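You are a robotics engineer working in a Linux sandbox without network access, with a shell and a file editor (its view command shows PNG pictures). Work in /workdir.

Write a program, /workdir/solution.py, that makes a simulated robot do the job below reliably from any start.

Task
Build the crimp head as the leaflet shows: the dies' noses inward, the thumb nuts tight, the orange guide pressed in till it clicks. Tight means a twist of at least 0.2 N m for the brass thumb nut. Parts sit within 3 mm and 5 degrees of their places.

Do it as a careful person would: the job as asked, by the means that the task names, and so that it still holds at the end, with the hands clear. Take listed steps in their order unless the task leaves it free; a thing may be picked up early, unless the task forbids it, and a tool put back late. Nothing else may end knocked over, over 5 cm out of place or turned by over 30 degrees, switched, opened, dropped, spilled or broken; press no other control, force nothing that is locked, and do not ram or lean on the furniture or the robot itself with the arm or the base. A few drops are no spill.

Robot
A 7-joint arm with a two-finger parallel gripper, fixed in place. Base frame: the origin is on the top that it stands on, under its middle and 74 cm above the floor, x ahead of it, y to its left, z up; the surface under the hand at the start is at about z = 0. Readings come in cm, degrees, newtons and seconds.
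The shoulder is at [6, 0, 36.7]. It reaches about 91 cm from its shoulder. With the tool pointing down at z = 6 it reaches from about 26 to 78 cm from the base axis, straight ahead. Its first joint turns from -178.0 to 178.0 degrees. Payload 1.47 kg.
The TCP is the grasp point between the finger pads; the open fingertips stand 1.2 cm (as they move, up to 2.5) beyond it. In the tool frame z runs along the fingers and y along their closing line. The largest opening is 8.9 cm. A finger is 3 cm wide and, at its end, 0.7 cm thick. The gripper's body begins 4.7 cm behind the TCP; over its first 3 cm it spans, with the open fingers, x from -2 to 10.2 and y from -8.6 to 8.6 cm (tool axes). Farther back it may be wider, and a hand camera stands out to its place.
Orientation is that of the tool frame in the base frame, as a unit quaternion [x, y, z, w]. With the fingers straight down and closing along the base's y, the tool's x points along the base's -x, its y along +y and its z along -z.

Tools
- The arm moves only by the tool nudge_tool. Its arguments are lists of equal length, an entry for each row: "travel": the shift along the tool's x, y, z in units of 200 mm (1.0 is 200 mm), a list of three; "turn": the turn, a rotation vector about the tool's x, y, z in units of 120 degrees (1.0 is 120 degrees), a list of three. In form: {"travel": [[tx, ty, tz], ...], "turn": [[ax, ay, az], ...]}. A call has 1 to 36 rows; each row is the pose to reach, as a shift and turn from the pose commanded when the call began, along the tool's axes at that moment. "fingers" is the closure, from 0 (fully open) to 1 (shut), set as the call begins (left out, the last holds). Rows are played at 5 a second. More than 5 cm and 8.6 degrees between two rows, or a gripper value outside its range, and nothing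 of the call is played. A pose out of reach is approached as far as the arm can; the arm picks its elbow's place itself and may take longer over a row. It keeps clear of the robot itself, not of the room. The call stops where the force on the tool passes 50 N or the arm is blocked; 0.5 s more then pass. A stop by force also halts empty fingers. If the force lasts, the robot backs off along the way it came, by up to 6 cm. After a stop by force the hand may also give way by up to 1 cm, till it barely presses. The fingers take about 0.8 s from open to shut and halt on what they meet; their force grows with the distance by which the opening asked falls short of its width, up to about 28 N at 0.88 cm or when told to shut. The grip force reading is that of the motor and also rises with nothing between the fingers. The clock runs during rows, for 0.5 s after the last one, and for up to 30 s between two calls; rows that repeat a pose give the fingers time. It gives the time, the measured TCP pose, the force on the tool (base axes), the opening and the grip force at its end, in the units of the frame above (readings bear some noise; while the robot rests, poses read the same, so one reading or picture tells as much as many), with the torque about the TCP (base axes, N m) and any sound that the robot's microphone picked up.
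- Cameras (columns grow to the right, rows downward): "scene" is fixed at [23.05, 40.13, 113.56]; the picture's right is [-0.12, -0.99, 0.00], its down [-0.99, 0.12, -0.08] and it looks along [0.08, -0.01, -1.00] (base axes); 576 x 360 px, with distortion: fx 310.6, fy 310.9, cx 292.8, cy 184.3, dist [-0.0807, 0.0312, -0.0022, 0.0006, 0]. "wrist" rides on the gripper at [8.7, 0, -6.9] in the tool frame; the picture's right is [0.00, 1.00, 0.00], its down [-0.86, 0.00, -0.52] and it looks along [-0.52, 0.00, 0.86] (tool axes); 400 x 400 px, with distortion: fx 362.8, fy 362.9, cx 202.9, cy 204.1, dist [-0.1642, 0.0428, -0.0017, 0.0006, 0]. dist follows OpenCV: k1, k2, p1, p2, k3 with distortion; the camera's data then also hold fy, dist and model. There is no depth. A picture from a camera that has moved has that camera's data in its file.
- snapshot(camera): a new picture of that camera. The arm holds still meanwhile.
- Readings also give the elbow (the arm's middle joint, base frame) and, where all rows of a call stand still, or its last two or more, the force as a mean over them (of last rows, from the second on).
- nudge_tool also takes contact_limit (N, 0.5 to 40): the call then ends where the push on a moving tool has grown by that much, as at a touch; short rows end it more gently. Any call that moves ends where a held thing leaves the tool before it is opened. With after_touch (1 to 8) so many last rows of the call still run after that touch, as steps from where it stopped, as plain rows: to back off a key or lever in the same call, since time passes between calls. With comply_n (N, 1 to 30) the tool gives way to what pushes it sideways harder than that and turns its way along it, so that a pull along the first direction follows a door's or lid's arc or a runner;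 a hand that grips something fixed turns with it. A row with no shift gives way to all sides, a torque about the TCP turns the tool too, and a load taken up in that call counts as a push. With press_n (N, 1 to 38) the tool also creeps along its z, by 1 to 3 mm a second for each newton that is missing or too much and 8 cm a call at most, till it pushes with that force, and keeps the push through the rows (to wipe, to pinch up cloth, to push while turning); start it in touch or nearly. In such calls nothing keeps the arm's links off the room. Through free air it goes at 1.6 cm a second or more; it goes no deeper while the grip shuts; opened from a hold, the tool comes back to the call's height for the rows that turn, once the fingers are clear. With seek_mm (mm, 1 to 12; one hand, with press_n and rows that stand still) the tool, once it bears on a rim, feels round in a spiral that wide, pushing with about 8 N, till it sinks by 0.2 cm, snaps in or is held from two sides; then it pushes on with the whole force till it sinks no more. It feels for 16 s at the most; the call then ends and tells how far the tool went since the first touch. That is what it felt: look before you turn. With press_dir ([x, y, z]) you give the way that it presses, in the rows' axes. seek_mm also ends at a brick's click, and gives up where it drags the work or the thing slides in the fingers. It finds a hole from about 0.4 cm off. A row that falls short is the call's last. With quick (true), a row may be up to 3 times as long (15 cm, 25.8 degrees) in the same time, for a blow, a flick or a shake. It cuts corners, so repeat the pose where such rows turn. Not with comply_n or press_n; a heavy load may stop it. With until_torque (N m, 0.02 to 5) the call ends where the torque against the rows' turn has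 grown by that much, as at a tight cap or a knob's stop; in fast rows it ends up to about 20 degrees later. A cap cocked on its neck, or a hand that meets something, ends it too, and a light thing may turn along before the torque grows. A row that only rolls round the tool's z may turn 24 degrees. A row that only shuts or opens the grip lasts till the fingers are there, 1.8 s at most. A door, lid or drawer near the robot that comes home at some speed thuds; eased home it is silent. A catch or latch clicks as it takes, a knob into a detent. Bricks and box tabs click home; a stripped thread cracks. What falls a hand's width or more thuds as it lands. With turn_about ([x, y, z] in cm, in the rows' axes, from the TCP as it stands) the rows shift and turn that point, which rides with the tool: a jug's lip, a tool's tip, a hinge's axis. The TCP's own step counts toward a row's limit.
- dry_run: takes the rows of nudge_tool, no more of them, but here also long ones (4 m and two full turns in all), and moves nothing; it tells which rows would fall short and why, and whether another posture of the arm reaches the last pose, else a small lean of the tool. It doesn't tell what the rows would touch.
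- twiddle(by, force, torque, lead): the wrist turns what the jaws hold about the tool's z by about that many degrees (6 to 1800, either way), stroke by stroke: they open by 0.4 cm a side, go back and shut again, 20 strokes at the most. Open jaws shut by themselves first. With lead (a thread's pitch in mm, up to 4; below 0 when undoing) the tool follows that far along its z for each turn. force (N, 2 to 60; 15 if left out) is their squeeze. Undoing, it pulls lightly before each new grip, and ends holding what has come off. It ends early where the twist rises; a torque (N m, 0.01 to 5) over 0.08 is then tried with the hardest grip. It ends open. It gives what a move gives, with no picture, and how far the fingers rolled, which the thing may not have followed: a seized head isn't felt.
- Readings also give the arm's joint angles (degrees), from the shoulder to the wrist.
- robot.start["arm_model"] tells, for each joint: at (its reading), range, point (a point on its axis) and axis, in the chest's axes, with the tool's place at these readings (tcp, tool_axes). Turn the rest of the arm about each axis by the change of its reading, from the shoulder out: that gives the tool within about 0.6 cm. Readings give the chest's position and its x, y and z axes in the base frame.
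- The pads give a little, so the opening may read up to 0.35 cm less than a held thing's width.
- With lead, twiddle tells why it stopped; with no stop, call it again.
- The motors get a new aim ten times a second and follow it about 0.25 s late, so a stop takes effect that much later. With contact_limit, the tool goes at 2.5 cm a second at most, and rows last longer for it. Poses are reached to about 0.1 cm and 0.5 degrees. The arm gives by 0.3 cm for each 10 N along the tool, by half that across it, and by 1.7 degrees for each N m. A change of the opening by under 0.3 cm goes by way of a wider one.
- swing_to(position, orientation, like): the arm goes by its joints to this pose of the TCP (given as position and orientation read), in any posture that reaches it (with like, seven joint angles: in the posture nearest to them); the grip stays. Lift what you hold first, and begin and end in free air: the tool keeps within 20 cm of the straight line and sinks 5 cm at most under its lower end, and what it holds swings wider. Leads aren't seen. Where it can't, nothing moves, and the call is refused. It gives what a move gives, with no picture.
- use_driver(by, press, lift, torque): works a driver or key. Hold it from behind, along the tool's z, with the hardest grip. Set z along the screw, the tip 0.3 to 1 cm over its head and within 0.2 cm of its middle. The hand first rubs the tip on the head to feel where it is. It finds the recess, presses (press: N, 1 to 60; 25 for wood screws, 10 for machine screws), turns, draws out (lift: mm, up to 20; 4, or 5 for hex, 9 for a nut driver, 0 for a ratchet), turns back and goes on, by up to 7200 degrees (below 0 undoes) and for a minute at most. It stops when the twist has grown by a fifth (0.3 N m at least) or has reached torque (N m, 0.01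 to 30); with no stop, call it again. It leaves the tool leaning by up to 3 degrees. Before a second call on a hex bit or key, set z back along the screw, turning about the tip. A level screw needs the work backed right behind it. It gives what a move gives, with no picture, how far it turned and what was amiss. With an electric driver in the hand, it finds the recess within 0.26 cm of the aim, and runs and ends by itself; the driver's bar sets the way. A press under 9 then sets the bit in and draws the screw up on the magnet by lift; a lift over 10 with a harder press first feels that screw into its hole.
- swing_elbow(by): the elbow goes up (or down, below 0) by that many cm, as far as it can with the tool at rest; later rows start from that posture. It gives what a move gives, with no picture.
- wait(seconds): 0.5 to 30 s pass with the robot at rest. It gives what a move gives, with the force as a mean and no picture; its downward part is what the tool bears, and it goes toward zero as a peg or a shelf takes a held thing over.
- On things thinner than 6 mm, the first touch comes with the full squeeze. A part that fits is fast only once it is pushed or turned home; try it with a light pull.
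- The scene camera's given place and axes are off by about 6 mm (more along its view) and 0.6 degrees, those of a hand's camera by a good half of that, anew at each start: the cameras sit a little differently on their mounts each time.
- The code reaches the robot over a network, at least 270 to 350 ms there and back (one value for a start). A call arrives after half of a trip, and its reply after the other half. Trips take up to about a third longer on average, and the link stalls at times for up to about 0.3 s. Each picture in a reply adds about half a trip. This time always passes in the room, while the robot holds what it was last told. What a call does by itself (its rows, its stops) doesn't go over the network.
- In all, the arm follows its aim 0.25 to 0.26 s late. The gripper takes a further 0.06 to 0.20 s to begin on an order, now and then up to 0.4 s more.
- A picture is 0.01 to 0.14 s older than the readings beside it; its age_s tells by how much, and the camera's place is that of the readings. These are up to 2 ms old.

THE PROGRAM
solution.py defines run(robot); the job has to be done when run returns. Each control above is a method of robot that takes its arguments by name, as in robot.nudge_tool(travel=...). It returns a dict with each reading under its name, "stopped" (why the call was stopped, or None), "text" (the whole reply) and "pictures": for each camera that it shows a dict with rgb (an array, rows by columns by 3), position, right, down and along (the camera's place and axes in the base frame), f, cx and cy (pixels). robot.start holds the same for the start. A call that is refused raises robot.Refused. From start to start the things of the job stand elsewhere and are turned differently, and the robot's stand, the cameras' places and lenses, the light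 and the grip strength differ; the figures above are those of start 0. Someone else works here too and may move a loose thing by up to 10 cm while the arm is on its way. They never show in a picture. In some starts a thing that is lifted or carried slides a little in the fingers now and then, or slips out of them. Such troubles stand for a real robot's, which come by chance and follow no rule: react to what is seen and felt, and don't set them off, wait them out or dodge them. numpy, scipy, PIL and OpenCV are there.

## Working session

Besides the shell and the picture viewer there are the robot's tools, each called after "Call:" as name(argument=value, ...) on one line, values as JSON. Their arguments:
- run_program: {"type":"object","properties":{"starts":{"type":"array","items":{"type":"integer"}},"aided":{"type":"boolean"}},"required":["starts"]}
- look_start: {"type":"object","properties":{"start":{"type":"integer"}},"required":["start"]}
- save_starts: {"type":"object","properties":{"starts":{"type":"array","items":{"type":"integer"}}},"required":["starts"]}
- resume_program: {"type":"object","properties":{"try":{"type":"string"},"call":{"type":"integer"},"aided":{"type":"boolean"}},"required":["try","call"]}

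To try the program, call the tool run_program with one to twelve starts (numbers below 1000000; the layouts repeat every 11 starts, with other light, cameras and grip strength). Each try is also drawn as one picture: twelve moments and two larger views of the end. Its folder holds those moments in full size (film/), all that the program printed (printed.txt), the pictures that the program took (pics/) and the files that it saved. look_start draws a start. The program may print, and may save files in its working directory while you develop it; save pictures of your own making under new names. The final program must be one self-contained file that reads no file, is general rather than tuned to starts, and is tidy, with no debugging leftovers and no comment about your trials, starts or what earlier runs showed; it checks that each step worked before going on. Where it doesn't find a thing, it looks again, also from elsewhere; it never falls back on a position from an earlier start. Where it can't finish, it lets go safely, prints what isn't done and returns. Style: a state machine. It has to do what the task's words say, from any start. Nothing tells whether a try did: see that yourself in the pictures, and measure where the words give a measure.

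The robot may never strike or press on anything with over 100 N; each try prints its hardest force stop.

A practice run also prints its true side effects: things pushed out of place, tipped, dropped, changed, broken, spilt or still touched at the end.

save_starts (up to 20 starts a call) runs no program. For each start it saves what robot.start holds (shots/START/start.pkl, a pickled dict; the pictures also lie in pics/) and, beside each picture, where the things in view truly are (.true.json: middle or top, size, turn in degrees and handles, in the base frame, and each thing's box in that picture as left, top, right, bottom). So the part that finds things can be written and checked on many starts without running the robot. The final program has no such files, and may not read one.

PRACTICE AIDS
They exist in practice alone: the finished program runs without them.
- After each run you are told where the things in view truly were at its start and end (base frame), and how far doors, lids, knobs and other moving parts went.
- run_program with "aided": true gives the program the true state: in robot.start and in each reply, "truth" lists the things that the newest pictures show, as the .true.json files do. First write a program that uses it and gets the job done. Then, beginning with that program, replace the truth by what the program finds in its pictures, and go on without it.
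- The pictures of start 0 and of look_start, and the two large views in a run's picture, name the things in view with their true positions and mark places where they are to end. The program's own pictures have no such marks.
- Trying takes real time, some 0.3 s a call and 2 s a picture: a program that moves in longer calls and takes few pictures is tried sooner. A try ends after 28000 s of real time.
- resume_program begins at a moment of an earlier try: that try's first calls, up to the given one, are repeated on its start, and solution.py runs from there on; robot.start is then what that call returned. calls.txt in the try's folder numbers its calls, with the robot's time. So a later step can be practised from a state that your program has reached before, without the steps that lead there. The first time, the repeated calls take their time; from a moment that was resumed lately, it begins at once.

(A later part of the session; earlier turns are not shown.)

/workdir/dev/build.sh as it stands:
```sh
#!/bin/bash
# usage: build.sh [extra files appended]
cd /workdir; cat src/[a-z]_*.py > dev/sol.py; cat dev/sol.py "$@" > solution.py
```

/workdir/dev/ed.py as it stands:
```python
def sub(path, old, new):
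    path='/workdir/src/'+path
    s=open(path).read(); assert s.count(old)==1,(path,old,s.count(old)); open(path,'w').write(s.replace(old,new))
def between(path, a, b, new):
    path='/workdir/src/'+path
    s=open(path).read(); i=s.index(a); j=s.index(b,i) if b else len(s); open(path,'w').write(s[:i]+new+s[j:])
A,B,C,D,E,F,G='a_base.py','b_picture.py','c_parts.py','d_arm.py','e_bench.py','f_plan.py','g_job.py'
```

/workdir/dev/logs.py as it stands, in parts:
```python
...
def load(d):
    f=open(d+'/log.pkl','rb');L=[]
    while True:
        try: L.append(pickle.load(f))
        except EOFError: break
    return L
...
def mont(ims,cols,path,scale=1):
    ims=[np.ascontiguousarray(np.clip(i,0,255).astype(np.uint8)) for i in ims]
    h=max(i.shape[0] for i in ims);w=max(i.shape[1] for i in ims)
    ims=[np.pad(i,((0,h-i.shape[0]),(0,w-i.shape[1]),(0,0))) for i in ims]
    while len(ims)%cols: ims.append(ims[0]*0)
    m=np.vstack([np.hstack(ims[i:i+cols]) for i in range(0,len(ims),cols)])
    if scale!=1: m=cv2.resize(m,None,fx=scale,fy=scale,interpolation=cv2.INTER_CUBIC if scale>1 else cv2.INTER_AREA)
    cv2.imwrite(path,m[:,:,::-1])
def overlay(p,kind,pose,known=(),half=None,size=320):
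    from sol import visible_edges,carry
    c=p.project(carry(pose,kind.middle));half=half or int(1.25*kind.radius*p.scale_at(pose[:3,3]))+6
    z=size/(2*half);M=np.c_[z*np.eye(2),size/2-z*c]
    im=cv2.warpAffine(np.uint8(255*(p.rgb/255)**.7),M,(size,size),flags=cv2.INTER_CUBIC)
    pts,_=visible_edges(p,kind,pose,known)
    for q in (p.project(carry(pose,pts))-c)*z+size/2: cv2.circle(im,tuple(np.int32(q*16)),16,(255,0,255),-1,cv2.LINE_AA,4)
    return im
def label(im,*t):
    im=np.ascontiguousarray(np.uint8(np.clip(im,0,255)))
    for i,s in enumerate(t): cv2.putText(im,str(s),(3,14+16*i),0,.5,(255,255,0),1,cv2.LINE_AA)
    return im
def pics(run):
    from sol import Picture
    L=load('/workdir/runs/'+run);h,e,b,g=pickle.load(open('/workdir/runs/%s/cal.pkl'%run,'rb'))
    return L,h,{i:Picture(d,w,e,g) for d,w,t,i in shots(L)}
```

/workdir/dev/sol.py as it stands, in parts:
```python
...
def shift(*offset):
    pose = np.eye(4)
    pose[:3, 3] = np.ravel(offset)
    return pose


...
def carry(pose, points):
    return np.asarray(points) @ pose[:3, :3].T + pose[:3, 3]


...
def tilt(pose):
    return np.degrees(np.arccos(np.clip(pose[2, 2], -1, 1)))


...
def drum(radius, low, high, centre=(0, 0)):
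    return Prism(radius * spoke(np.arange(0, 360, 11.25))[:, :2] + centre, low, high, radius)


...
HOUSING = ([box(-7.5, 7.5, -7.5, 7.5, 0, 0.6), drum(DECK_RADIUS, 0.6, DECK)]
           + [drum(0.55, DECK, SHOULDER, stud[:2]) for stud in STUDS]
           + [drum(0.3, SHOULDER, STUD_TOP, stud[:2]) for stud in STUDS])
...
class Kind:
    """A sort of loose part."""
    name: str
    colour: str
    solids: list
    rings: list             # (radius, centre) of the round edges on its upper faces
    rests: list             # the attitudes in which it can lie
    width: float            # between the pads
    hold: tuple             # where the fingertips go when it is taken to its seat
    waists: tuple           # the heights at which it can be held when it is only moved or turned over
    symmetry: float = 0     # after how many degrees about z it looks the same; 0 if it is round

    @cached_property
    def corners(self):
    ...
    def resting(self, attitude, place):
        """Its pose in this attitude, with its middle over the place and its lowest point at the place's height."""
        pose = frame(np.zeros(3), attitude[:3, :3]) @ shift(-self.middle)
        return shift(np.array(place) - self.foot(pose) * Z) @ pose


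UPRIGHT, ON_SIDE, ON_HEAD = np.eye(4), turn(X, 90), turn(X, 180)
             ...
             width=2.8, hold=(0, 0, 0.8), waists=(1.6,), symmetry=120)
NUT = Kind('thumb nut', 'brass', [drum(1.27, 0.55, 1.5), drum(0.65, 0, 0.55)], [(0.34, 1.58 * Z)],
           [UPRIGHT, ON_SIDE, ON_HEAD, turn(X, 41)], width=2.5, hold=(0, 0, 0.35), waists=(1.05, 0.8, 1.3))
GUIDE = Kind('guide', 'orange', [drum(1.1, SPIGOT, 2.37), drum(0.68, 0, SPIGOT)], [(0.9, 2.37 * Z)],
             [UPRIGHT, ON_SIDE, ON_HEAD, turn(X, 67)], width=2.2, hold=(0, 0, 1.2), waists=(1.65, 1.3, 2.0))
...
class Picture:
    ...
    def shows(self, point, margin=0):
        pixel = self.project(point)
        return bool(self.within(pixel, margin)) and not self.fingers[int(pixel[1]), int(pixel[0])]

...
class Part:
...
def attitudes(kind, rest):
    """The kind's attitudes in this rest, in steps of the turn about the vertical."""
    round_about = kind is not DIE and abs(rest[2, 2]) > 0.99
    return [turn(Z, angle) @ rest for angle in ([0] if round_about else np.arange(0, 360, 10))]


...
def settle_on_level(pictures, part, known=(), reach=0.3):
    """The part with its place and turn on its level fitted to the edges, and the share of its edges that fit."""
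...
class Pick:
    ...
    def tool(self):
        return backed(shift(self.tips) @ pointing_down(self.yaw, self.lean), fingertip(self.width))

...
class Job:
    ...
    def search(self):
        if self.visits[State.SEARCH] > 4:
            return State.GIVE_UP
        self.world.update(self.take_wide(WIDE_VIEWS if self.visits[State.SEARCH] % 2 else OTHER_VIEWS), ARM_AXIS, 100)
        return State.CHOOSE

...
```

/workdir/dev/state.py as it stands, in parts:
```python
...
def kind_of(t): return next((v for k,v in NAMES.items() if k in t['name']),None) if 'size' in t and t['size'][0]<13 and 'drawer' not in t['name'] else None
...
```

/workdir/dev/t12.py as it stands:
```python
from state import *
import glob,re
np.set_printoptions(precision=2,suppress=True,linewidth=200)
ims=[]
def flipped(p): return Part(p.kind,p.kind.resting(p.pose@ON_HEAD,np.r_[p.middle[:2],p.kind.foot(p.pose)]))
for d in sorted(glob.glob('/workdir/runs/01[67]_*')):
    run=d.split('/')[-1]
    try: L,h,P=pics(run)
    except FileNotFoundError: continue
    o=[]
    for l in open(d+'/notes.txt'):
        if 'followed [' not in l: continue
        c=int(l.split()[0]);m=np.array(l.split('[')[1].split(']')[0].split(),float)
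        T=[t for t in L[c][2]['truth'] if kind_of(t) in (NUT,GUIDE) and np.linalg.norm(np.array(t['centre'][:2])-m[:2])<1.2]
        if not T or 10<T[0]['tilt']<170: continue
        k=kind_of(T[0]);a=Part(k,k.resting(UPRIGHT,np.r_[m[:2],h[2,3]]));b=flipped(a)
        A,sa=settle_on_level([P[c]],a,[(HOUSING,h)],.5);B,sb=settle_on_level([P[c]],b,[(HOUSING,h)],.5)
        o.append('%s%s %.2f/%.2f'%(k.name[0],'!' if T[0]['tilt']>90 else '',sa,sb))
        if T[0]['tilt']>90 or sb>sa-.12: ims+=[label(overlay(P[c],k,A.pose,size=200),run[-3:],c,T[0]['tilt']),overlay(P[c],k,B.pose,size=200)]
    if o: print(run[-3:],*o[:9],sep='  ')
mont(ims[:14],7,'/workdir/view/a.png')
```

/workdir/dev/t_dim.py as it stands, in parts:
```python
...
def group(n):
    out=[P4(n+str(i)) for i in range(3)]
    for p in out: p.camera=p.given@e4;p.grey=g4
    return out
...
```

```bash
cd /workdir/dev; cat logs.py; cat t11.py | head -40; python - <<'E'
from ed import *
sub(A,"[(0.34, 1.58 * Z)],\n","[(0.34, 1.58 * Z), (0.34, 0 * Z)],\n")
sub(A,"of the round edges on its upper faces","of the round edges on its end faces")
E
./build.sh dev/trace.py; time python t12.py
```

```text
import pickle,sys,numpy as np,cv2
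sys.path.insert(0,'/workdir/dev')
def load(d):
    f=open(d+'/log.pkl','rb');L=[]
    while True:
        try: L.append(pickle.load(f))
        except EOFError: break
    return L
def shots(L):
    "list of (data,width,truth,index)"
    out=[];w=L[0][2]['width']
    for i,(n,k,r) in enumerate(L):
        if 'width' in r: w=r['width']
        if n=='snapshot' and 'wrist' in r.get('pictures',{}): out.append((r['pictures']['wrist'],w,r.get('truth'),i))
    return out
def mont(ims,cols,path,scale=1):
    ims=[np.ascontiguousarray(np.clip(i,0,255).astype(np.uint8)) for i in ims]
    h=max(i.shape[0] for i in ims);w=max(i.shape[1] for i in ims)
    ims=[np.pad(i,((0,h-i.shape[0]),(0,w-i.shape[1]),(0,0))) for i in ims]
    while len(ims)%cols: ims.append(ims[0]*0)
    m=np.vstack([np.hstack(ims[i:i+cols]) for i in range(0,len(ims),cols)])
    if scale!=1: m=cv2.resize(m,None,fx=scale,fy=scale,interpolation=cv2.INTER_CUBIC if scale>1 else cv2.INTER_AREA)
    cv2.imwrite(path,m[:,:,::-1])
def overlay(p,kind,pose,known=(),half=None,size=320):
    from sol import visible_edges,carry
    c=p.project(carry(pose,kind.middle));half=half or int(1.25*kind.radius*p.scale_at(pose[:3,3]))+6
    z=size/(2*half);M=np.c_[z*np.eye(2),size/2-z*c]
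    im=cv2.warpAffine(np.uint8(255*(p.rgb/255)**.7),M,(size,size),flags=cv2.INTER_CUBIC)
    pts,_=visible_edges(p,kind,pose,known)
    for q in (p.project(carry(pose,pts))-c)*z+size/2: cv2.circle(im,tuple(np.int32(q*16)),16,(255,0,255),-1,cv2.LINE_AA,4)
    return im
def label(im,*t):
    im=np.ascontiguousarray(np.uint8(np.clip(im,0,255)))
    for i,s in enumerate(t): cv2.putText(im,str(s),(3,14+16*i),0,.5,(255,255,0),1,cv2.LINE_AA)
    return im
def pics(run):
    from sol import Picture
    L=load('/workdir/runs/'+run);h,e,b,g=pickle.load(open('/workdir/runs/%s/cal.pkl'%run,'rb'))
    return L,h,{i:Picture(d,w,e,g) for d,w,t,i in shots(L)}
import sys;sys.path.insert(0,'dev')
from t_plan import *
for k in KINDS:
    for rest in k.rests+([ON_HEAD] if k is BUSH else []):
        pose=k.resting(rest,np.array([45,0,0.]));o=[]
        while tilt(pose)>10 and len(o)<4:
            p=min(bench_picks(Part(k,pose)),key=lambda p:p.cost)
            o.append('t%.0f w%.1f lean%d>%d c%.1f grip%s'%(tilt(pose),p.width,p.lean,p.end_lean,p.cost,carry(p.grip,k.middle)-[0,0,fingertip(p.width)]))
            pose=k.resting(pointing_down(p.yaw,p.end_lean)@p.grip,np.array([45,0,0.]))
        if o: print(k.name,*o,'-> t%.0f'%tilt(pose),sep=' | ')
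114  t 0.70/0.34  t 0.64/0.42  t 0.61/0.54  g 0.79/0.40
115  t 0.68/0.38  t 0.69/0.41  t 0.69/0.44  t 0.70/0.37  t 0.73/0.41  g 0.74/0.43
116  t 0.60/0.36  t 0.66/0.35  t 0.63/0.48  t 0.68/0.43  g 0.80/0.38
117  t 0.71/0.42  t 0.67/0.47  t 0.56/0.53  t 0.57/0.52  t 0.55/0.56  t! 0.26/0.39  t 0.56/0.54  g 0.80/0.38
119  t 0.63/0.40  t 0.59/0.53  t 0.63/0.58  t 0.66/0.45  g 0.81/0.36
120  t 0.71/0.38  t 0.67/0.49  t 0.68/0.43  g 0.80/0.34
121  t 0.61/0.43  t 0.63/0.29  t 0.61/0.47  t 0.64/0.37  t 0.65/0.35  t 0.67/0.33  t 0.64/0.33  t 0.63/0.30  t 0.60/0.30
122  t 0.67/0.31  t 0.66/0.35  t 0.68/0.31  t 0.67/0.34  t 0.64/0.48  t 0.66/0.38  t 0.65/0.37  t 0.65/0.37  g 0.81/0.40
123  t 0.61/0.52  t 0.55/0.48  t 0.68/0.54  t 0.63/0.44  g 0.74/0.42  g 0.66/0.34  g 0.81/0.44
124  t 0.64/0.30  t 0.65/0.45  t 0.67/0.44  t 0.66/0.43  t 0.64/0.42  t 0.64/0.41  t 0.66/0.40  t 0.65/0.38  t 0.65/0.45
125  t 0.61/0.33  t 0.52/0.45  t 0.50/0.46  t 0.59/0.40  t 0.59/0.38  t 0.60/0.38  t 0.59/0.35  t! 0.36/0.43  t 0.59/0.37
126  t 0.70/0.39  t 0.69/0.33  t 0.65/0.31  t 0.73/0.34  t 0.77/0.48  t 0.71/0.36  g 0.77/0.42  g! 0.20/0.62  g 0.74/0.35
127  t 0.64/0.33  t 0.59/0.50  t 0.65/0.40  t 0.60/0.52  t! 0.36/0.45  t 0.65/0.41  g 0.76/0.45
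128  t 0.56/0.41  t 0.64/0.40  t 0.67/0.38  t 0.69/0.38  t 0.62/0.49  t 0.55/0.55  t 0.57/0.41  t 0.62/0.47  t 0.68/0.40
real	0m22.554s
user	0m20.389s
sys	0m1.805s
```

View /workdir/view/a.png

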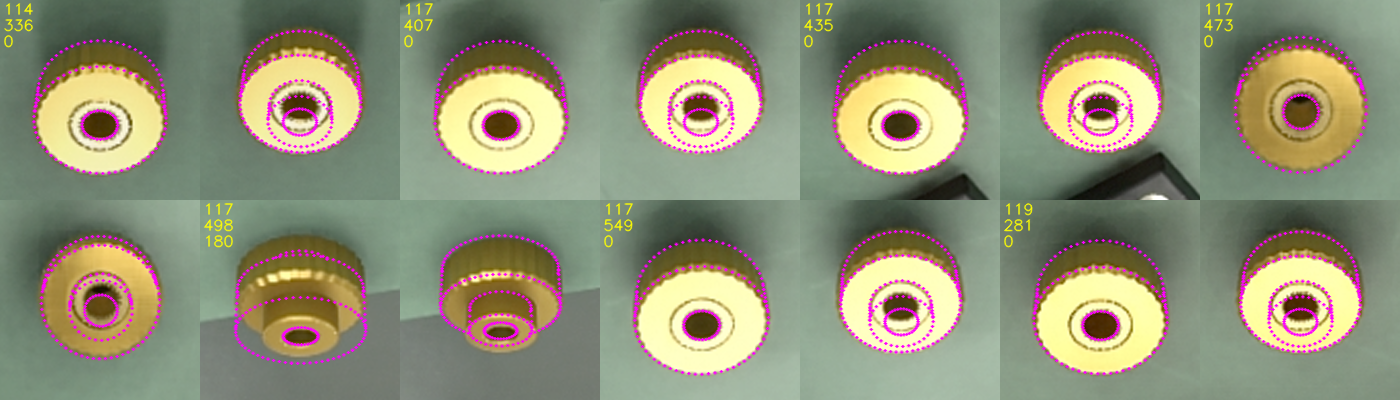

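```bash
cd /workdir/dev; cat > t13.py <<'E'
from state import *
import glob
np.set_printoptions(precision=2,suppress=True,linewidth=200)
S=[]
for d in sorted(glob.glob('/workdir/runs/01[4-7]_*')):
    run=d.split('/')[-1]
    try: L,h,P=pics(run)
    except FileNotFoundError: continue
    b=pickle.load(open(d+'/cal.pkl','rb'))[2]
    for c,p in P.items():
        for t in L[c][2].get('truth',[]):
            k=kind_of(t)
            if k in (NUT,GUIDE) and t.get('tilt',0)>20 and t['centre'][2]<2:
                m=np.array(t['centre'])
                if p.shows(m,30) and np.linalg.norm(p.eye-m)<24: S.append((run,c,k.name,t,np.linalg.norm(p.eye-m)))
for s in S: print(s[0],s[1],s[2],{k:v for k,v in s[3].items() if k not in('name','box')},round(s[4]))
E
python t13.py | head -50
```

```text
014_start103 642 thumb nut {'centre': [60.5, -0.4, 1.3], 'size': [2.6, 2.6, 1.6], 'yaw': -141.0, 'tilt': 90, 'foot_top_z': [-0.4, 3.0]} 17
014_start103 649 thumb nut {'centre': [60.5, -0.5, 1.3], 'size': [2.6, 2.6, 1.6], 'yaw': -140.0, 'tilt': 90, 'foot_top_z': [-0.4, 3.0]} 14
016_start117 498 thumb nut {'centre': [51.2, 42.5, 0.8], 'size': [2.6, 2.6, 1.6], 'yaw': 162.0, 'tilt': 180, 'foot_top_z': [0.0, 1.6]} 15
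016_start117 505 thumb nut {'centre': [51.3, 42.5, 0.8], 'size': [2.6, 2.6, 1.6], 'yaw': 162.0, 'tilt': 180, 'foot_top_z': [0.0, 1.6]} 12
016_start117 530 thumb nut {'centre': [41.3, 37.7, 1.3], 'size': [2.6, 2.6, 1.6], 'yaw': -50.0, 'tilt': 90, 'foot_top_z': [-0.5, 3.1]} 16
016_start117 538 thumb nut {'centre': [41.3, 37.6, 1.3], 'size': [2.6, 2.6, 1.6], 'yaw': -51.0, 'tilt': 90, 'foot_top_z': [-0.5, 3.1]} 13
016_start121 550 thumb nut {'centre': [34.8, 12.8, 1.3], 'size': [2.6, 2.6, 1.6], 'yaw': -171.0, 'tilt': 90, 'foot_top_z': [0.0, 2.6]} 20
016_start121 559 thumb nut {'centre': [53.1, 19.1, 0.8], 'size': [2.6, 2.6, 1.6], 'yaw': -128.0, 'tilt': 180, 'foot_top_z': [0.0, 1.6]} 15
016_start121 604 thumb nut {'centre': [20.3, 41.7, 1.1], 'size': [2.6, 2.6, 1.6], 'yaw': -29.0, 'tilt': 45, 'foot_top_z': [-0.7, 2.8]} 15
016_start121 610 thumb nut {'centre': [20.3, 41.8, 1.1], 'size': [2.6, 2.6, 1.6], 'yaw': -28.0, 'tilt': 46, 'foot_top_z': [-0.7, 2.8]} 13
016_start121 705 thumb nut {'centre': [34.8, 12.8, 1.3], 'size': [2.6, 2.6, 1.6], 'yaw': -171.0, 'tilt': 90, 'foot_top_z': [0.0, 2.6]} 22
016_start121 707 thumb nut {'centre': [34.8, 12.8, 1.3], 'size': [2.6, 2.6, 1.6], 'yaw': -171.0, 'tilt': 90, 'foot_top_z': [0.0, 2.6]} 19
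016_start121 716 thumb nut {'centre': [34.8, 12.8, 1.3], 'size': [2.6, 2.6, 1.6], 'yaw': -171.0, 'tilt': 90, 'foot_top_z': [0.0, 2.6]} 18
016_start121 720 thumb nut {'centre': [34.8, 12.8, 1.3], 'size': [2.6, 2.6, 1.6], 'yaw': -171.0, 'tilt': 90, 'foot_top_z': [0.0, 2.6]} 16
016_start121 724 thumb nut {'centre': [34.8, 12.8, 1.3], 'size': [2.6, 2.6, 1.6], 'yaw': -171.0, 'tilt': 90, 'foot_top_z': [0.0, 2.6]} 19
017_start125 566 thumb nut {'centre': [61.2, 21.5, 1.3], 'size': [2.6, 2.6, 1.6], 'yaw': 36.0, 'tilt': 90, 'foot_top_z': [-0.3, 2.8]} 14
017_start125 584 thumb nut {'centre': [61.2, 21.5, 1.3], 'size': [2.6, 2.6, 1.6], 'yaw': 36.0, 'tilt': 90, 'foot_top_z': [-0.3, 2.8]} 14
017_start125 589 thumb nut {'centre': [61.2, 21.5, 1.3], 'size': [2.6, 2.6, 1.6], 'yaw': 36.0, 'tilt': 90, 'foot_top_z': [-0.3, 2.8]} 11
017_start125 600 thumb nut {'centre': [55.0, 24.9, 1.3], 'size': [2.6, 2.6, 1.6], 'yaw': 126.0, 'tilt': 90, 'foot_top_z': [-0.3, 2.8]} 15
017_start125 605 thumb nut {'centre': [55.0, 24.8, 1.3], 'size': [2.6, 2.6, 1.6], 'yaw': 127.0, 'tilt': 90, 'foot_top_z': [-0.3, 2.8]} 12
017_start125 625 thumb nut {'centre': [55.0, 24.8, 1.3], 'size': [2.6, 2.6, 1.6], 'yaw': 127.0, 'tilt': 90, 'foot_top_z': [-0.3, 2.8]} 16
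017_start125 625 thumb nut {'centre': [49.4, 20.2, 0.8], 'size': [2.6, 2.6, 1.6], 'yaw': -99.0, 'tilt': 180, 'foot_top_z': [0.0, 1.6]} 23
017_start125 630 thumb nut {'centre': [55.0, 24.8, 1.3], 'size': [2.6, 2.6, 1.6], 'yaw': 128.0, 'tilt': 90, 'foot_top_z': [-0.3, 2.8]} 13
017_start125 630 thumb nut {'centre': [49.4, 20.2, 0.8], 'size': [2.6, 2.6, 1.6], 'yaw': -99.0, 'tilt': 180, 'foot_top_z': [0.0, 1.6]} 20
017_start125 651 thumb nut {'centre': [49.4, 20.2, 0.8], 'size': [2.6, 2.6, 1.6], 'yaw': -99.0, 'tilt': 180, 'foot_top_z': [0.0, 1.6]} 13
017_start125 660 thumb nut {'centre': [49.4, 20.2, 0.8], 'size': [2.6, 2.6, 1.6], 'yaw': -99.0, 'tilt': 180, 'foot_top_z': [0.0, 1.6]} 13
017_start125 669 thumb nut {'centre': [49.4, 20.2, 0.8], 'size': [2.6, 2.6, 1.6], 'yaw': -99.0, 'tilt': 180, 'foot_top_z': [0.0, 1.6]} 13
017_start125 678 thumb nut {'centre': [49.4, 20.2, 0.8], 'size': [2.6, 2.6, 1.6], 'yaw': -99.0, 'tilt': 180, 'foot_top_z': [0.0, 1.6]} 13
017_start125 687 thumb nut {'centre': [49.4, 20.2, 0.8], 'size': [2.6, 2.6, 1.6], 'yaw': -99.0, 'tilt': 180, 'foot_top_z': [0.0, 1.6]} 14
017_start125 696 thumb nut {'centre': [49.4, 20.2, 0.8], 'size': [2.6, 2.6, 1.6], 'yaw': -99.0, 'tilt': 180, 'foot_top_z': [0.0, 1.6]} 13
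017_start125 726 thumb nut {'centre': [49.4, 20.2, 0.8], 'size': [2.6, 2.6, 1.6], 'yaw': -99.0, 'tilt': 180, 'foot_top_z': [0.0, 1.6]} 15
017_start125 732 thumb nut {'centre': [49.4, 20.2, 0.8], 'size': [2.6, 2.6, 1.6], 'yaw': -99.0, 'tilt': 180, 'foot_top_z': [0.0, 1.6]} 12
017_start125 819 guide {'centre': [34.3, 11.0, 1.2], 'size': [2.2, 2.2, 2.4], 'yaw': -135.0, 'tilt': 180, 'foot_top_z': [0.0, 2.4]} 15
017_start125 825 guide {'centre': [34.4, 11.0, 1.2], 'size': [2.2, 2.2, 2.4], 'yaw': -134.0, 'tilt': 180, 'foot_top_z': [0.0, 2.4]} 11
017_start125 845 guide {'centre': [31.0, 14.2, 1.2], 'size': [2.2, 2.2, 2.4], 'yaw': -159.0, 'tilt': 180, 'foot_top_z': [0.0, 2.4]} 15
017_start125 852 guide {'centre': [31.0, 14.2, 1.2], 'size': [2.2, 2.2, 2.4], 'yaw': -159.0, 'tilt': 180, 'foot_top_z': [0.0, 2.4]} 12
017_start125 876 guide {'centre': [58.4, 25.1, 1.2], 'size': [2.2, 2.2, 2.4], 'yaw': 137.0, 'tilt': 180, 'foot_top_z': [0.0, 2.4]} 15
017_start125 881 guide {'centre': [58.3, 25.0, 1.2], 'size': [2.2, 2.2, 2.4], 'yaw': 137.0, 'tilt': 180, 'foot_top_z': [0.0, 2.4]} 12
017_start125 905 guide {'centre': [58.2, 25.6, 1.2], 'size': [2.2, 2.2, 2.4], 'yaw': -178.0, 'tilt': 180, 'foot_top_z': [0.0, 2.4]} 15
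017_start125 910 guide {'centre': [58.2, 25.6, 1.2], 'size': [2.2, 2.2, 2.4], 'yaw': -178.0, 'tilt': 180, 'foot_top_z': [0.0, 2.4]} 12
017_start125 934 guide {'centre': [55.0, 25.9, 1.1], 'size': [2.2, 2.2, 2.4], 'yaw': -83.0, 'tilt': 90, 'foot_top_z': [-0.4, 2.6]} 16
017_start125 939 guide {'centre': [55.0, 25.8, 1.1], 'size': [2.2, 2.2, 2.4], 'yaw': -83.0, 'tilt': 90, 'foot_top_z': [-0.4, 2.6]} 12
017_start126 547 guide {'centre': [36.6, 29.4, 1.2], 'size': [2.2, 2.2, 2.4], 'yaw': -116.0, 'tilt': 180, 'foot_top_z': [0.0, 2.4]} 15
017_start126 552 guide {'centre': [36.6, 29.4, 1.2], 'size': [2.2, 2.2, 2.4], 'yaw': -116.0, 'tilt': 180, 'foot_top_z': [0.0, 2.4]} 12
017_start126 576 guide {'centre': [43.2, 36.7, 1.1], 'size': [2.2, 2.2, 2.4], 'yaw': -65.0, 'tilt': 90, 'foot_top_z': [-0.1, 2.3]} 15
017_start126 582 guide {'centre': [43.2, 36.6, 1.1], 'size': [2.2, 2.2, 2.4], 'yaw': -64.0, 'tilt': 90, 'foot_top_z': [-0.2, 2.4]} 12
017_start127 430 thumb nut {'centre': [36.5, -7.5, 0.8], 'size': [2.6, 2.6, 1.6], 'yaw': 169.0, 'tilt': 180, 'foot_top_z': [0.0, 1.6]} 15
017_start127 438 thumb nut {'centre': [36.5, -7.5, 0.8], 'size': [2.6, 2.6, 1.6], 'yaw': 169.0, 'tilt': 180, 'foot_top_z': [0.0, 1.6]} 12
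017_start128 463 thumb nut {'centre': [46.2, 37.6, 1.3], 'size': [2.6, 2.6, 1.6], 'yaw': 139.0, 'tilt': 90, 'foot_top_z': [-0.1, 2.6]} 15
017_start128 468 thumb nut {'centre': [46.1, 37.7, 1.3], 'size': [2.6, 2.6, 1.6], 'yaw': 133.0, 'tilt': 89, 'foot_top_z': [-0.2, 2.8]} 12
```

```bash
cd /workdir/dev; cat > t14.py <<'E'
from state import *
import sol
np.set_printoptions(precision=2,suppress=True,linewidth=200)
C=[('016_start117',498),('016_start117',530),('016_start121',559),('016_start121',604),('017_start125',566),('017_start125',600),('017_start125',651),('017_start127',430),('017_start128',463),('014_start103',642),('017_start126',547),('017_start126',576),('016_start117',407),('017_start125',819)]
def best_fit(p,h,t):
    k=kind_of(t);c=np.r_[t['centre'][:2],h[2,3]]
    rest=min(k.rests,key=lambda r:abs(tilt(r)-t['tilt']))
    fits=[settle_on_level([p],Part(k,k.resting(a,c)),[(HOUSING,h)],.5) for a in attitudes(k,rest)[::2]]
    return max(fits,key=lambda f:f[1])
if __name__=='__main__':
  ims=[];D=[]
  for run,c in C:
    L,h,P=pics(run);p=P[c]
    tip=carry(p.tool,6*Z)
    t=min((t for t in L[c][2]['truth'] if kind_of(t) in(NUT,GUIDE)),key=lambda t:np.linalg.norm(t['centre']-tip))
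    f,s=best_fit(p,h,t);D.append((p,h,t,f.pose))
    ims.append(label(overlay(p,f.kind,f.pose,size=280),run[-3:],c,'%.2f'%s))
  mont(ims,5,'/workdir/view/a.png');pickle.dump(D,open('nutfit.pkl','wb'))
E
python t14.py
```

```text
(no output)
```

View /workdir/view/a.png

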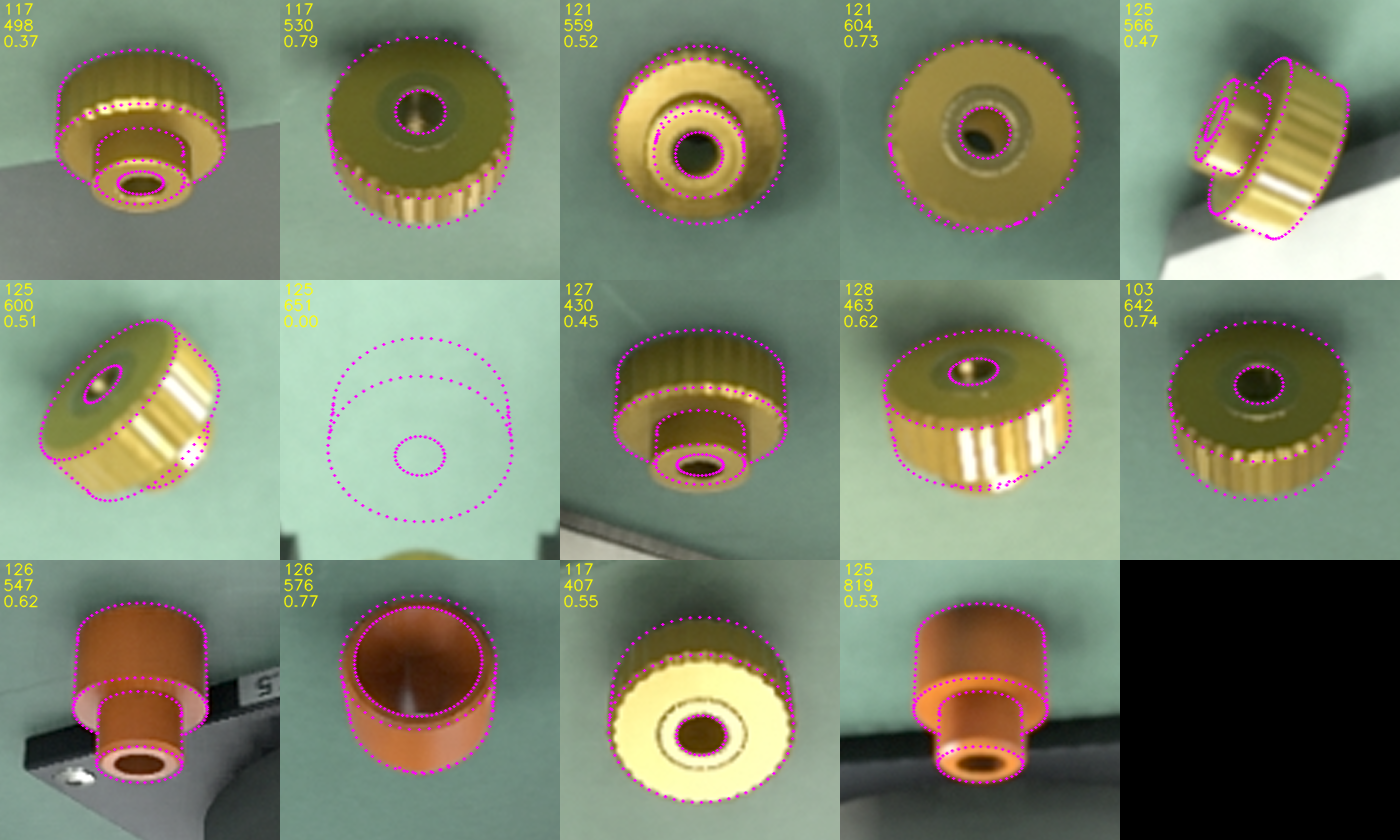

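```bash
cd /workdir/dev; cat > t15.py <<'E'
from state import *
import sol
np.set_printoptions(precision=2,suppress=True,linewidth=200)
D=[d for d in pickle.load(open('nutfit.pkl','rb')) if 'nut' in d[2]['name']]
D=[d for i,d in enumerate(D) if i!=6]
L,h,P=pics('016_start114')
for l in open('/workdir/runs/016_start114/notes.txt'):
    if 'followed [' in l:
        c=int(l.split()[0]);m=np.array(l.split('[')[1].split(']')[0].split(),float)
        T=[t for t in L[c][2]['truth'] if kind_of(t) is NUT and np.linalg.norm(np.array(t['centre'][:2])-m[:2])<1.2]
        if T: D.append((P[c],h,T[0],NUT.resting(UPRIGHT,np.r_[m[:2],h[2,3]])))
def mk(v):
    R,a,b,r,H,rb,rh=v
    return Kind('n','brass',[drum(R,a,b),drum(r,0,a),drum(rb,b,H)],[(rh,H*Z),(rh,0*Z)],NUT.rests,2.5,NUT.hold,NUT.waists)
def score(v,show=False):
    k=mk(v);o=[];ims=[]
    for p,h,t,pose in D:
        f,s=settle_on_level([p],Part(k,k.resting(pose,np.r_[carry(pose,NUT.middle)[:2],h[2,3]])),[(HOUSING,h)],.3);o.append(s)
        if show: ims.append(label(overlay(p,k,f.pose,size=280),'%.2f'%s))
    if show: mont(ims,5,'/workdir/view/a.png')
    return np.array(o)
v=np.array([1.27,.6,1.5,.72,1.58,.62,.34]);b=score(v);print(v,b,b.mean())
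for st in (.05,.025,.02):
    for i in range(7):
        for sg in (1,-1):
            while True:
                w=v.copy();w[i]+=sg*st
                if w[4]<=w[2]+.005: break
                s=score(w)
                if s.mean()>b.mean()+.001: v,b=w,s
                else: break
    print(v,b,b.mean())
score(v,True)
E
time python t15.py
```

```text
[1.27 0.6  1.5  0.72 1.58 0.62 0.34] [0.63 0.75 0.67 0.71 0.53 0.56 0.63 0.65 0.62 0.66 0.7  0.69 0.68] 0.6516169521905192
[1.27 0.7  1.5  0.72 1.68 0.62 0.34] [0.75 0.76 0.7  0.74 0.5  0.65 0.72 0.7  0.75 0.73 0.72 0.73 0.69] 0.701322192863459
[1.27 0.7  1.52 0.69 1.68 0.62 0.32] [0.7  0.78 0.77 0.75 0.53 0.67 0.7  0.75 0.75 0.72 0.75 0.71 0.69] 0.7123120608505048
[1.27 0.72 1.52 0.71 1.68 0.62 0.32] [0.74 0.78 0.74 0.75 0.52 0.65 0.74 0.74 0.75 0.74 0.77 0.71 0.7 ] 0.7168832974580427
real	0m31.936s
user	0m31.926s
sys	0m0.196s
```

View /workdir/view/a.png

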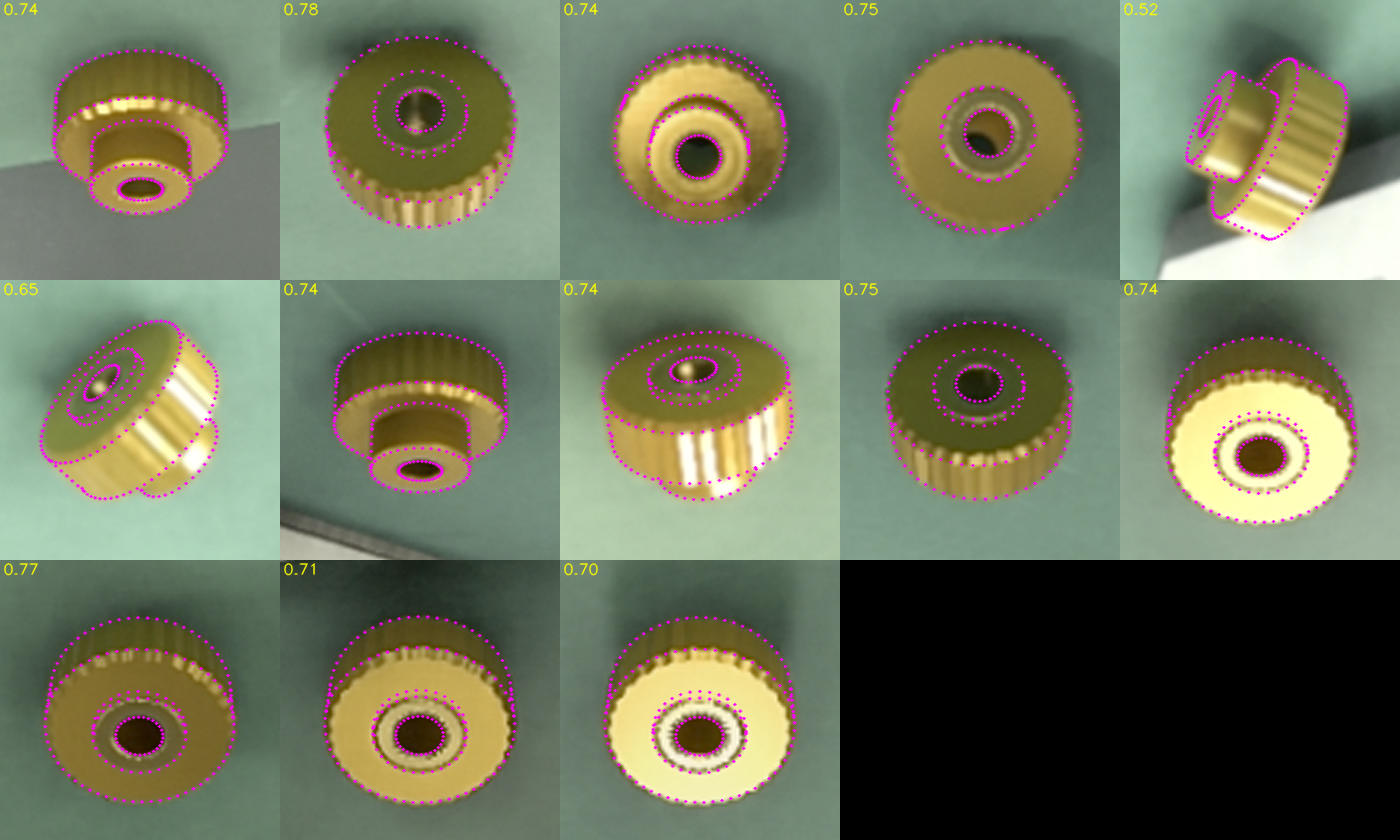

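```bash
cd /workdir/dev; cat > t16.py <<'E'
from state import *
import glob
np.set_printoptions(precision=2,suppress=True,linewidth=200)
D=[d for d in pickle.load(open('nutfit.pkl','rb')) if 'nut' in d[2]['name']]
D=[d for i,d in enumerate(D) if i!=6];U=[]
for d in sorted(glob.glob('/workdir/runs/016_*')):
  run=d.split('/')[-1]
  try: L,h,P=pics(run)
  except FileNotFoundError: continue
  n=0
  for l in open(d+'/notes.txt'):
    if 'followed [' in l and n<3:
        c=int(l.split()[0]);m=np.array(l.split('[')[1].split(']')[0].split(),float)
        T=[t for t in L[c][2]['truth'] if kind_of(t) is NUT and t['tilt']<5 and np.linalg.norm(np.array(t['centre'][:2])-m[:2])<1.2]
        if T: U.append((P[c],h,T[0],NUT.resting(UPRIGHT,np.r_[m[:2],h[2,3]])));n+=1
def K(s,r): return Kind('n','brass',s,r,NUT.rests,2.5,NUT.hold,NUT.waists)
V={'old':K([drum(1.27,.55,1.5),drum(.65,0,.55)],[(.34,1.58*Z),(.34,0*Z)]),
 'a':K([drum(1.27,.72,1.52),drum(.71,0,.72)],[(.33,1.6*Z),(.33,0*Z)]),
 'b':K([drum(1.27,.72,1.52),drum(.71,0,.72)],[(.33,1.6*Z),(.6,1.6*Z),(.33,0*Z)]),
 'c':K([drum(1.27,.7,1.6),drum(.71,0,.7)],[(.33,1.6*Z),(.6,1.6*Z),(.33,0*Z)]),
 'd':K([drum(1.27,.7,1.55),drum(.71,0,.7)],[(.33,1.6*Z),(.6,1.6*Z),(.33,0*Z)]),
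 'e':K([drum(1.27,.7,1.52),drum(.71,0,.7),drum(.6,1.52,1.62)],[(.33,1.62*Z),(.33,0*Z)]),
}
def fit(k,p,h,pose): return settle_on_level([p],Part(k,k.resting(pose,np.r_[carry(pose,NUT.middle)[:2],h[2,3]])),[(HOUSING,h)],.5)
for n,k in V.items():
    a=np.array([fit(k,p,h,pose)[1] for p,h,t,pose in D])
    F=[fit(k,p,h,pose) for p,h,t,pose in U];u=np.array([f[1] for f in F]);fl=np.array([fit(k,p,h,pose@shift(0,0,1.5)@ON_HEAD)[1] for p,h,t,pose in U])
    dx=np.array([(f[0].pose[:3,3]-pose[:3,3])@p.tool[:3,0] for f,(p,h,t,pose) in zip(F,U)])
    tx=np.array([(f[0].middle-t['centre'])@p.tool[:3,0] for f,(p,h,t,pose) in zip(F,U)])
    print(n,a,'up %.2f min %.2f flip max %.2f margin %.2f dx %.3f vs truth %.3f+-%.3f'%(u.mean(),u.min(),fl.max(),(u-fl).min(),dx.mean(),tx.mean(),tx.std()))
E
time python t16.py; grep -h -A8 "pick <thumb.*seat" /workdir/runs/016_*/notes.txt >/dev/null; for d in /workdir/runs/016_*; do awk '/ pick </{k=$4} / turned /{print k,$4,$5,$6,$7,$8}' $d/notes.txt; done | head -30
```

```text
old [0.37 0.79 0.53 0.72 0.44 0.51 0.45 0.62 0.74 0.56] up 0.65 min 0.55 flip max 0.58 margin 0.02 dx 0.001 vs truth 0.036+-0.074
a [0.62 0.88 0.66 0.7  0.52 0.68 0.64 0.76 0.88 0.72] up 0.77 min 0.49 flip max 0.57 margin -0.07 dx 0.032 vs truth 0.068+-0.075
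b [0.62 0.78 0.66 0.65 0.52 0.66 0.64 0.76 0.66 0.66] up 0.73 min 0.60 flip max 0.57 margin 0.03 dx 0.029 vs truth 0.065+-0.078
c [0.6  0.68 0.72 0.62 0.52 0.57 0.58 0.63 0.56 0.5 ] up 0.62 min 0.50 flip max 0.57 margin -0.00 dx 0.036 vs truth 0.073+-0.075
d [0.64 0.75 0.69 0.64 0.52 0.68 0.63 0.74 0.61 0.64] up 0.70 min 0.60 flip max 0.57 margin 0.02 dx 0.032 vs truth 0.069+-0.077
e [0.7  0.8  0.72 0.65 0.49 0.64 0.7  0.75 0.72 0.68] up 0.74 min 0.58 flip max 0.58 margin -0.00 dx 0.027 vs truth 0.064+-0.076
<thumb 0.52 [-0.07 -0.01 -0.52] 
<thumb 0.49 [-0.06 -0.03 -0.49] 
<thumb 0.54 [-0.06 -0.05 -0.54] 
<thumb 0.43 [-0.15 -0. -0.43] 
<thumb 0.50 [ 0.01 -0.01 -0.5
<thumb 0.51 [ 0.08 0.03 -0.51]
<thumb 0.59 [-0.22 0.02 -0.58] 
<thumb 0.53 [-0.21 -0.01 -0.53] 
<thumb 0.47 [-0.14 -0.02 -0.47] 
<thumb 0.54 [ 0.09 0.07 -0.54]
<thumb 0.53 [ 0.19 0.06 -0.53]
<thumb 0.50 [ 0.13 0.04 -0.5
<thumb 0.51 [ 0.11 0.05 -0.51]
<thumb 0.48 [-0.04 0.07 -0.48] 
<thumb 0.42 [-0.2 0.06 -0.42] 
<thumb 0.48 [-0.02 -0.06 -0.48] 
<thumb 0.48 [ 0.1 -0.08 -0.48]
<thumb 0.49 [-0. -0.02 -0.49] 
<thumb 0.21 [-1.3 -0.27 -0.21] 
<thumb 0.48 [-0.28 -0.03 -0.48] 
<thumb 0.41 [-0.28 -0.04 -0.41] 
<thumb 0.49 [-0.16 -0.05 -0.49] 
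<thumb 0.55 [-0.27 -0.05 -0.55] 
<thumb 0.54 [-0.11 -0.03 -0.54] 
<thumb 0.55 [-0.08 -0.02 -0.55] 
<thumb 0.56 [-0.11 -0.07 -0.56] 
real	0m27.421s
user	0m26.625s
sys	0m0.920s
```

```bash
cd /workdir/dev; python - <<'E'
import glob,re,numpy as np,collections
R=collections.defaultdict(list)
for d in sorted(glob.glob('/workdir/runs/01[67]_*')):
    k=None
    for l in open(d+'/notes.txt'):
        m=re.search(r'pick <(\w+)',l)
        if m:k=m.group(1)
        m=re.search(r' pressed (-?[\d.]+) \[(.*?)\]',l)
        if m: R[k].append([float(m.group(1))]+list(map(float,m.group(2).split())))
        m=re.search(r' grip (-?[\d.]+) \[(.*?)\]',l)
        if m: R[k+' grip'].append([float(m.group(1))]+list(map(float,m.group(2).split())))
np.set_printoptions(precision=3,suppress=True,linewidth=200)
for k,v in R.items(): v=np.array(v);print(k,len(v),np.median(v,0),v.std(0))
print(np.array(R['thumb'])[:,:3].T)
E
```

```text
bush grip 25 [ 0.74 -0.03  0.    0.03] [0.099 0.05  0.012 0.053]
bush 19 [ 0.02  0.    0.   -0.02] [0.307 0.033 0.041 0.307]
die grip 145 [ 0.65 -0.01  0.    0.01] [0.068 0.052 0.026 0.053]
die 138 [ 0.03  0.03  0.   -0.03] [1.328 0.496 0.231 1.327]
cover grip 14 [ 0.575  0.005  0.005 -0.025] [0.04  0.042 0.014 0.041]
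cover 14 [ 0.     0.065 -0.015  0.   ] [0.044 0.04  0.04  0.043]
thumb grip 118 [ 0.57 -0.06  0.    0.01] [0.086 0.072 0.02  0.058]
thumb 42 [ 0.57  0.    0.   -0.57] [0.096 0.037 0.044 0.096]
guide grip 23 [ 0.59 -0.03  0.    0.  ] [0.128 0.065 0.018 0.052]
guide 12 [-0.015 -0.025 -0.025  0.015] [0.316 0.033 0.028 0.316]
[[ 0.59  0.57  0.57  0.53  0.54  0.56  0.65  0.62  0.6   0.63  0.56  0.57  0.6   0.59  0.5   0.56  0.56  0.55  0.82  0.55  0.49  0.56  0.59  0.58  0.6   0.62  0.54  0.54  0.56  0.45  0.6   0.57
   0.59  0.57  0.54  0.84  0.75  0.89  0.87  0.5   0.59  0.53]
 [ 0.04  0.01  0.03  0.03  0.01  0.03 -0.07 -0.03 -0.05 -0.    0.01 -0.03 -0.09 -0.02 -0.04  0.04  0.04  0.07  0.01 -0.02 -0.02 -0.05 -0.04 -0.01 -0.03  0.02  0.02 -0.   -0.   -0.02 -0.01  0.03
  -0.    0.01 -0.01  0.02  0.05 -0.04  0.03 -0.06 -0.09 -0.03]
 [-0.05 -0.05 -0.03 -0.   -0.    0.03  0.02 -0.   -0.04  0.07  0.06  0.06  0.05  0.05  0.05 -0.05 -0.08 -0.03  0.08 -0.02 -0.02 -0.05 -0.03 -0.01 -0.02 -0.06 -0.01 -0.01  0.05 -0.01  0.03  0.03
   0.03  0.05  0.07  0.08  0.07 -0.01 -0.01  0.05  0.07  0.05]]
```

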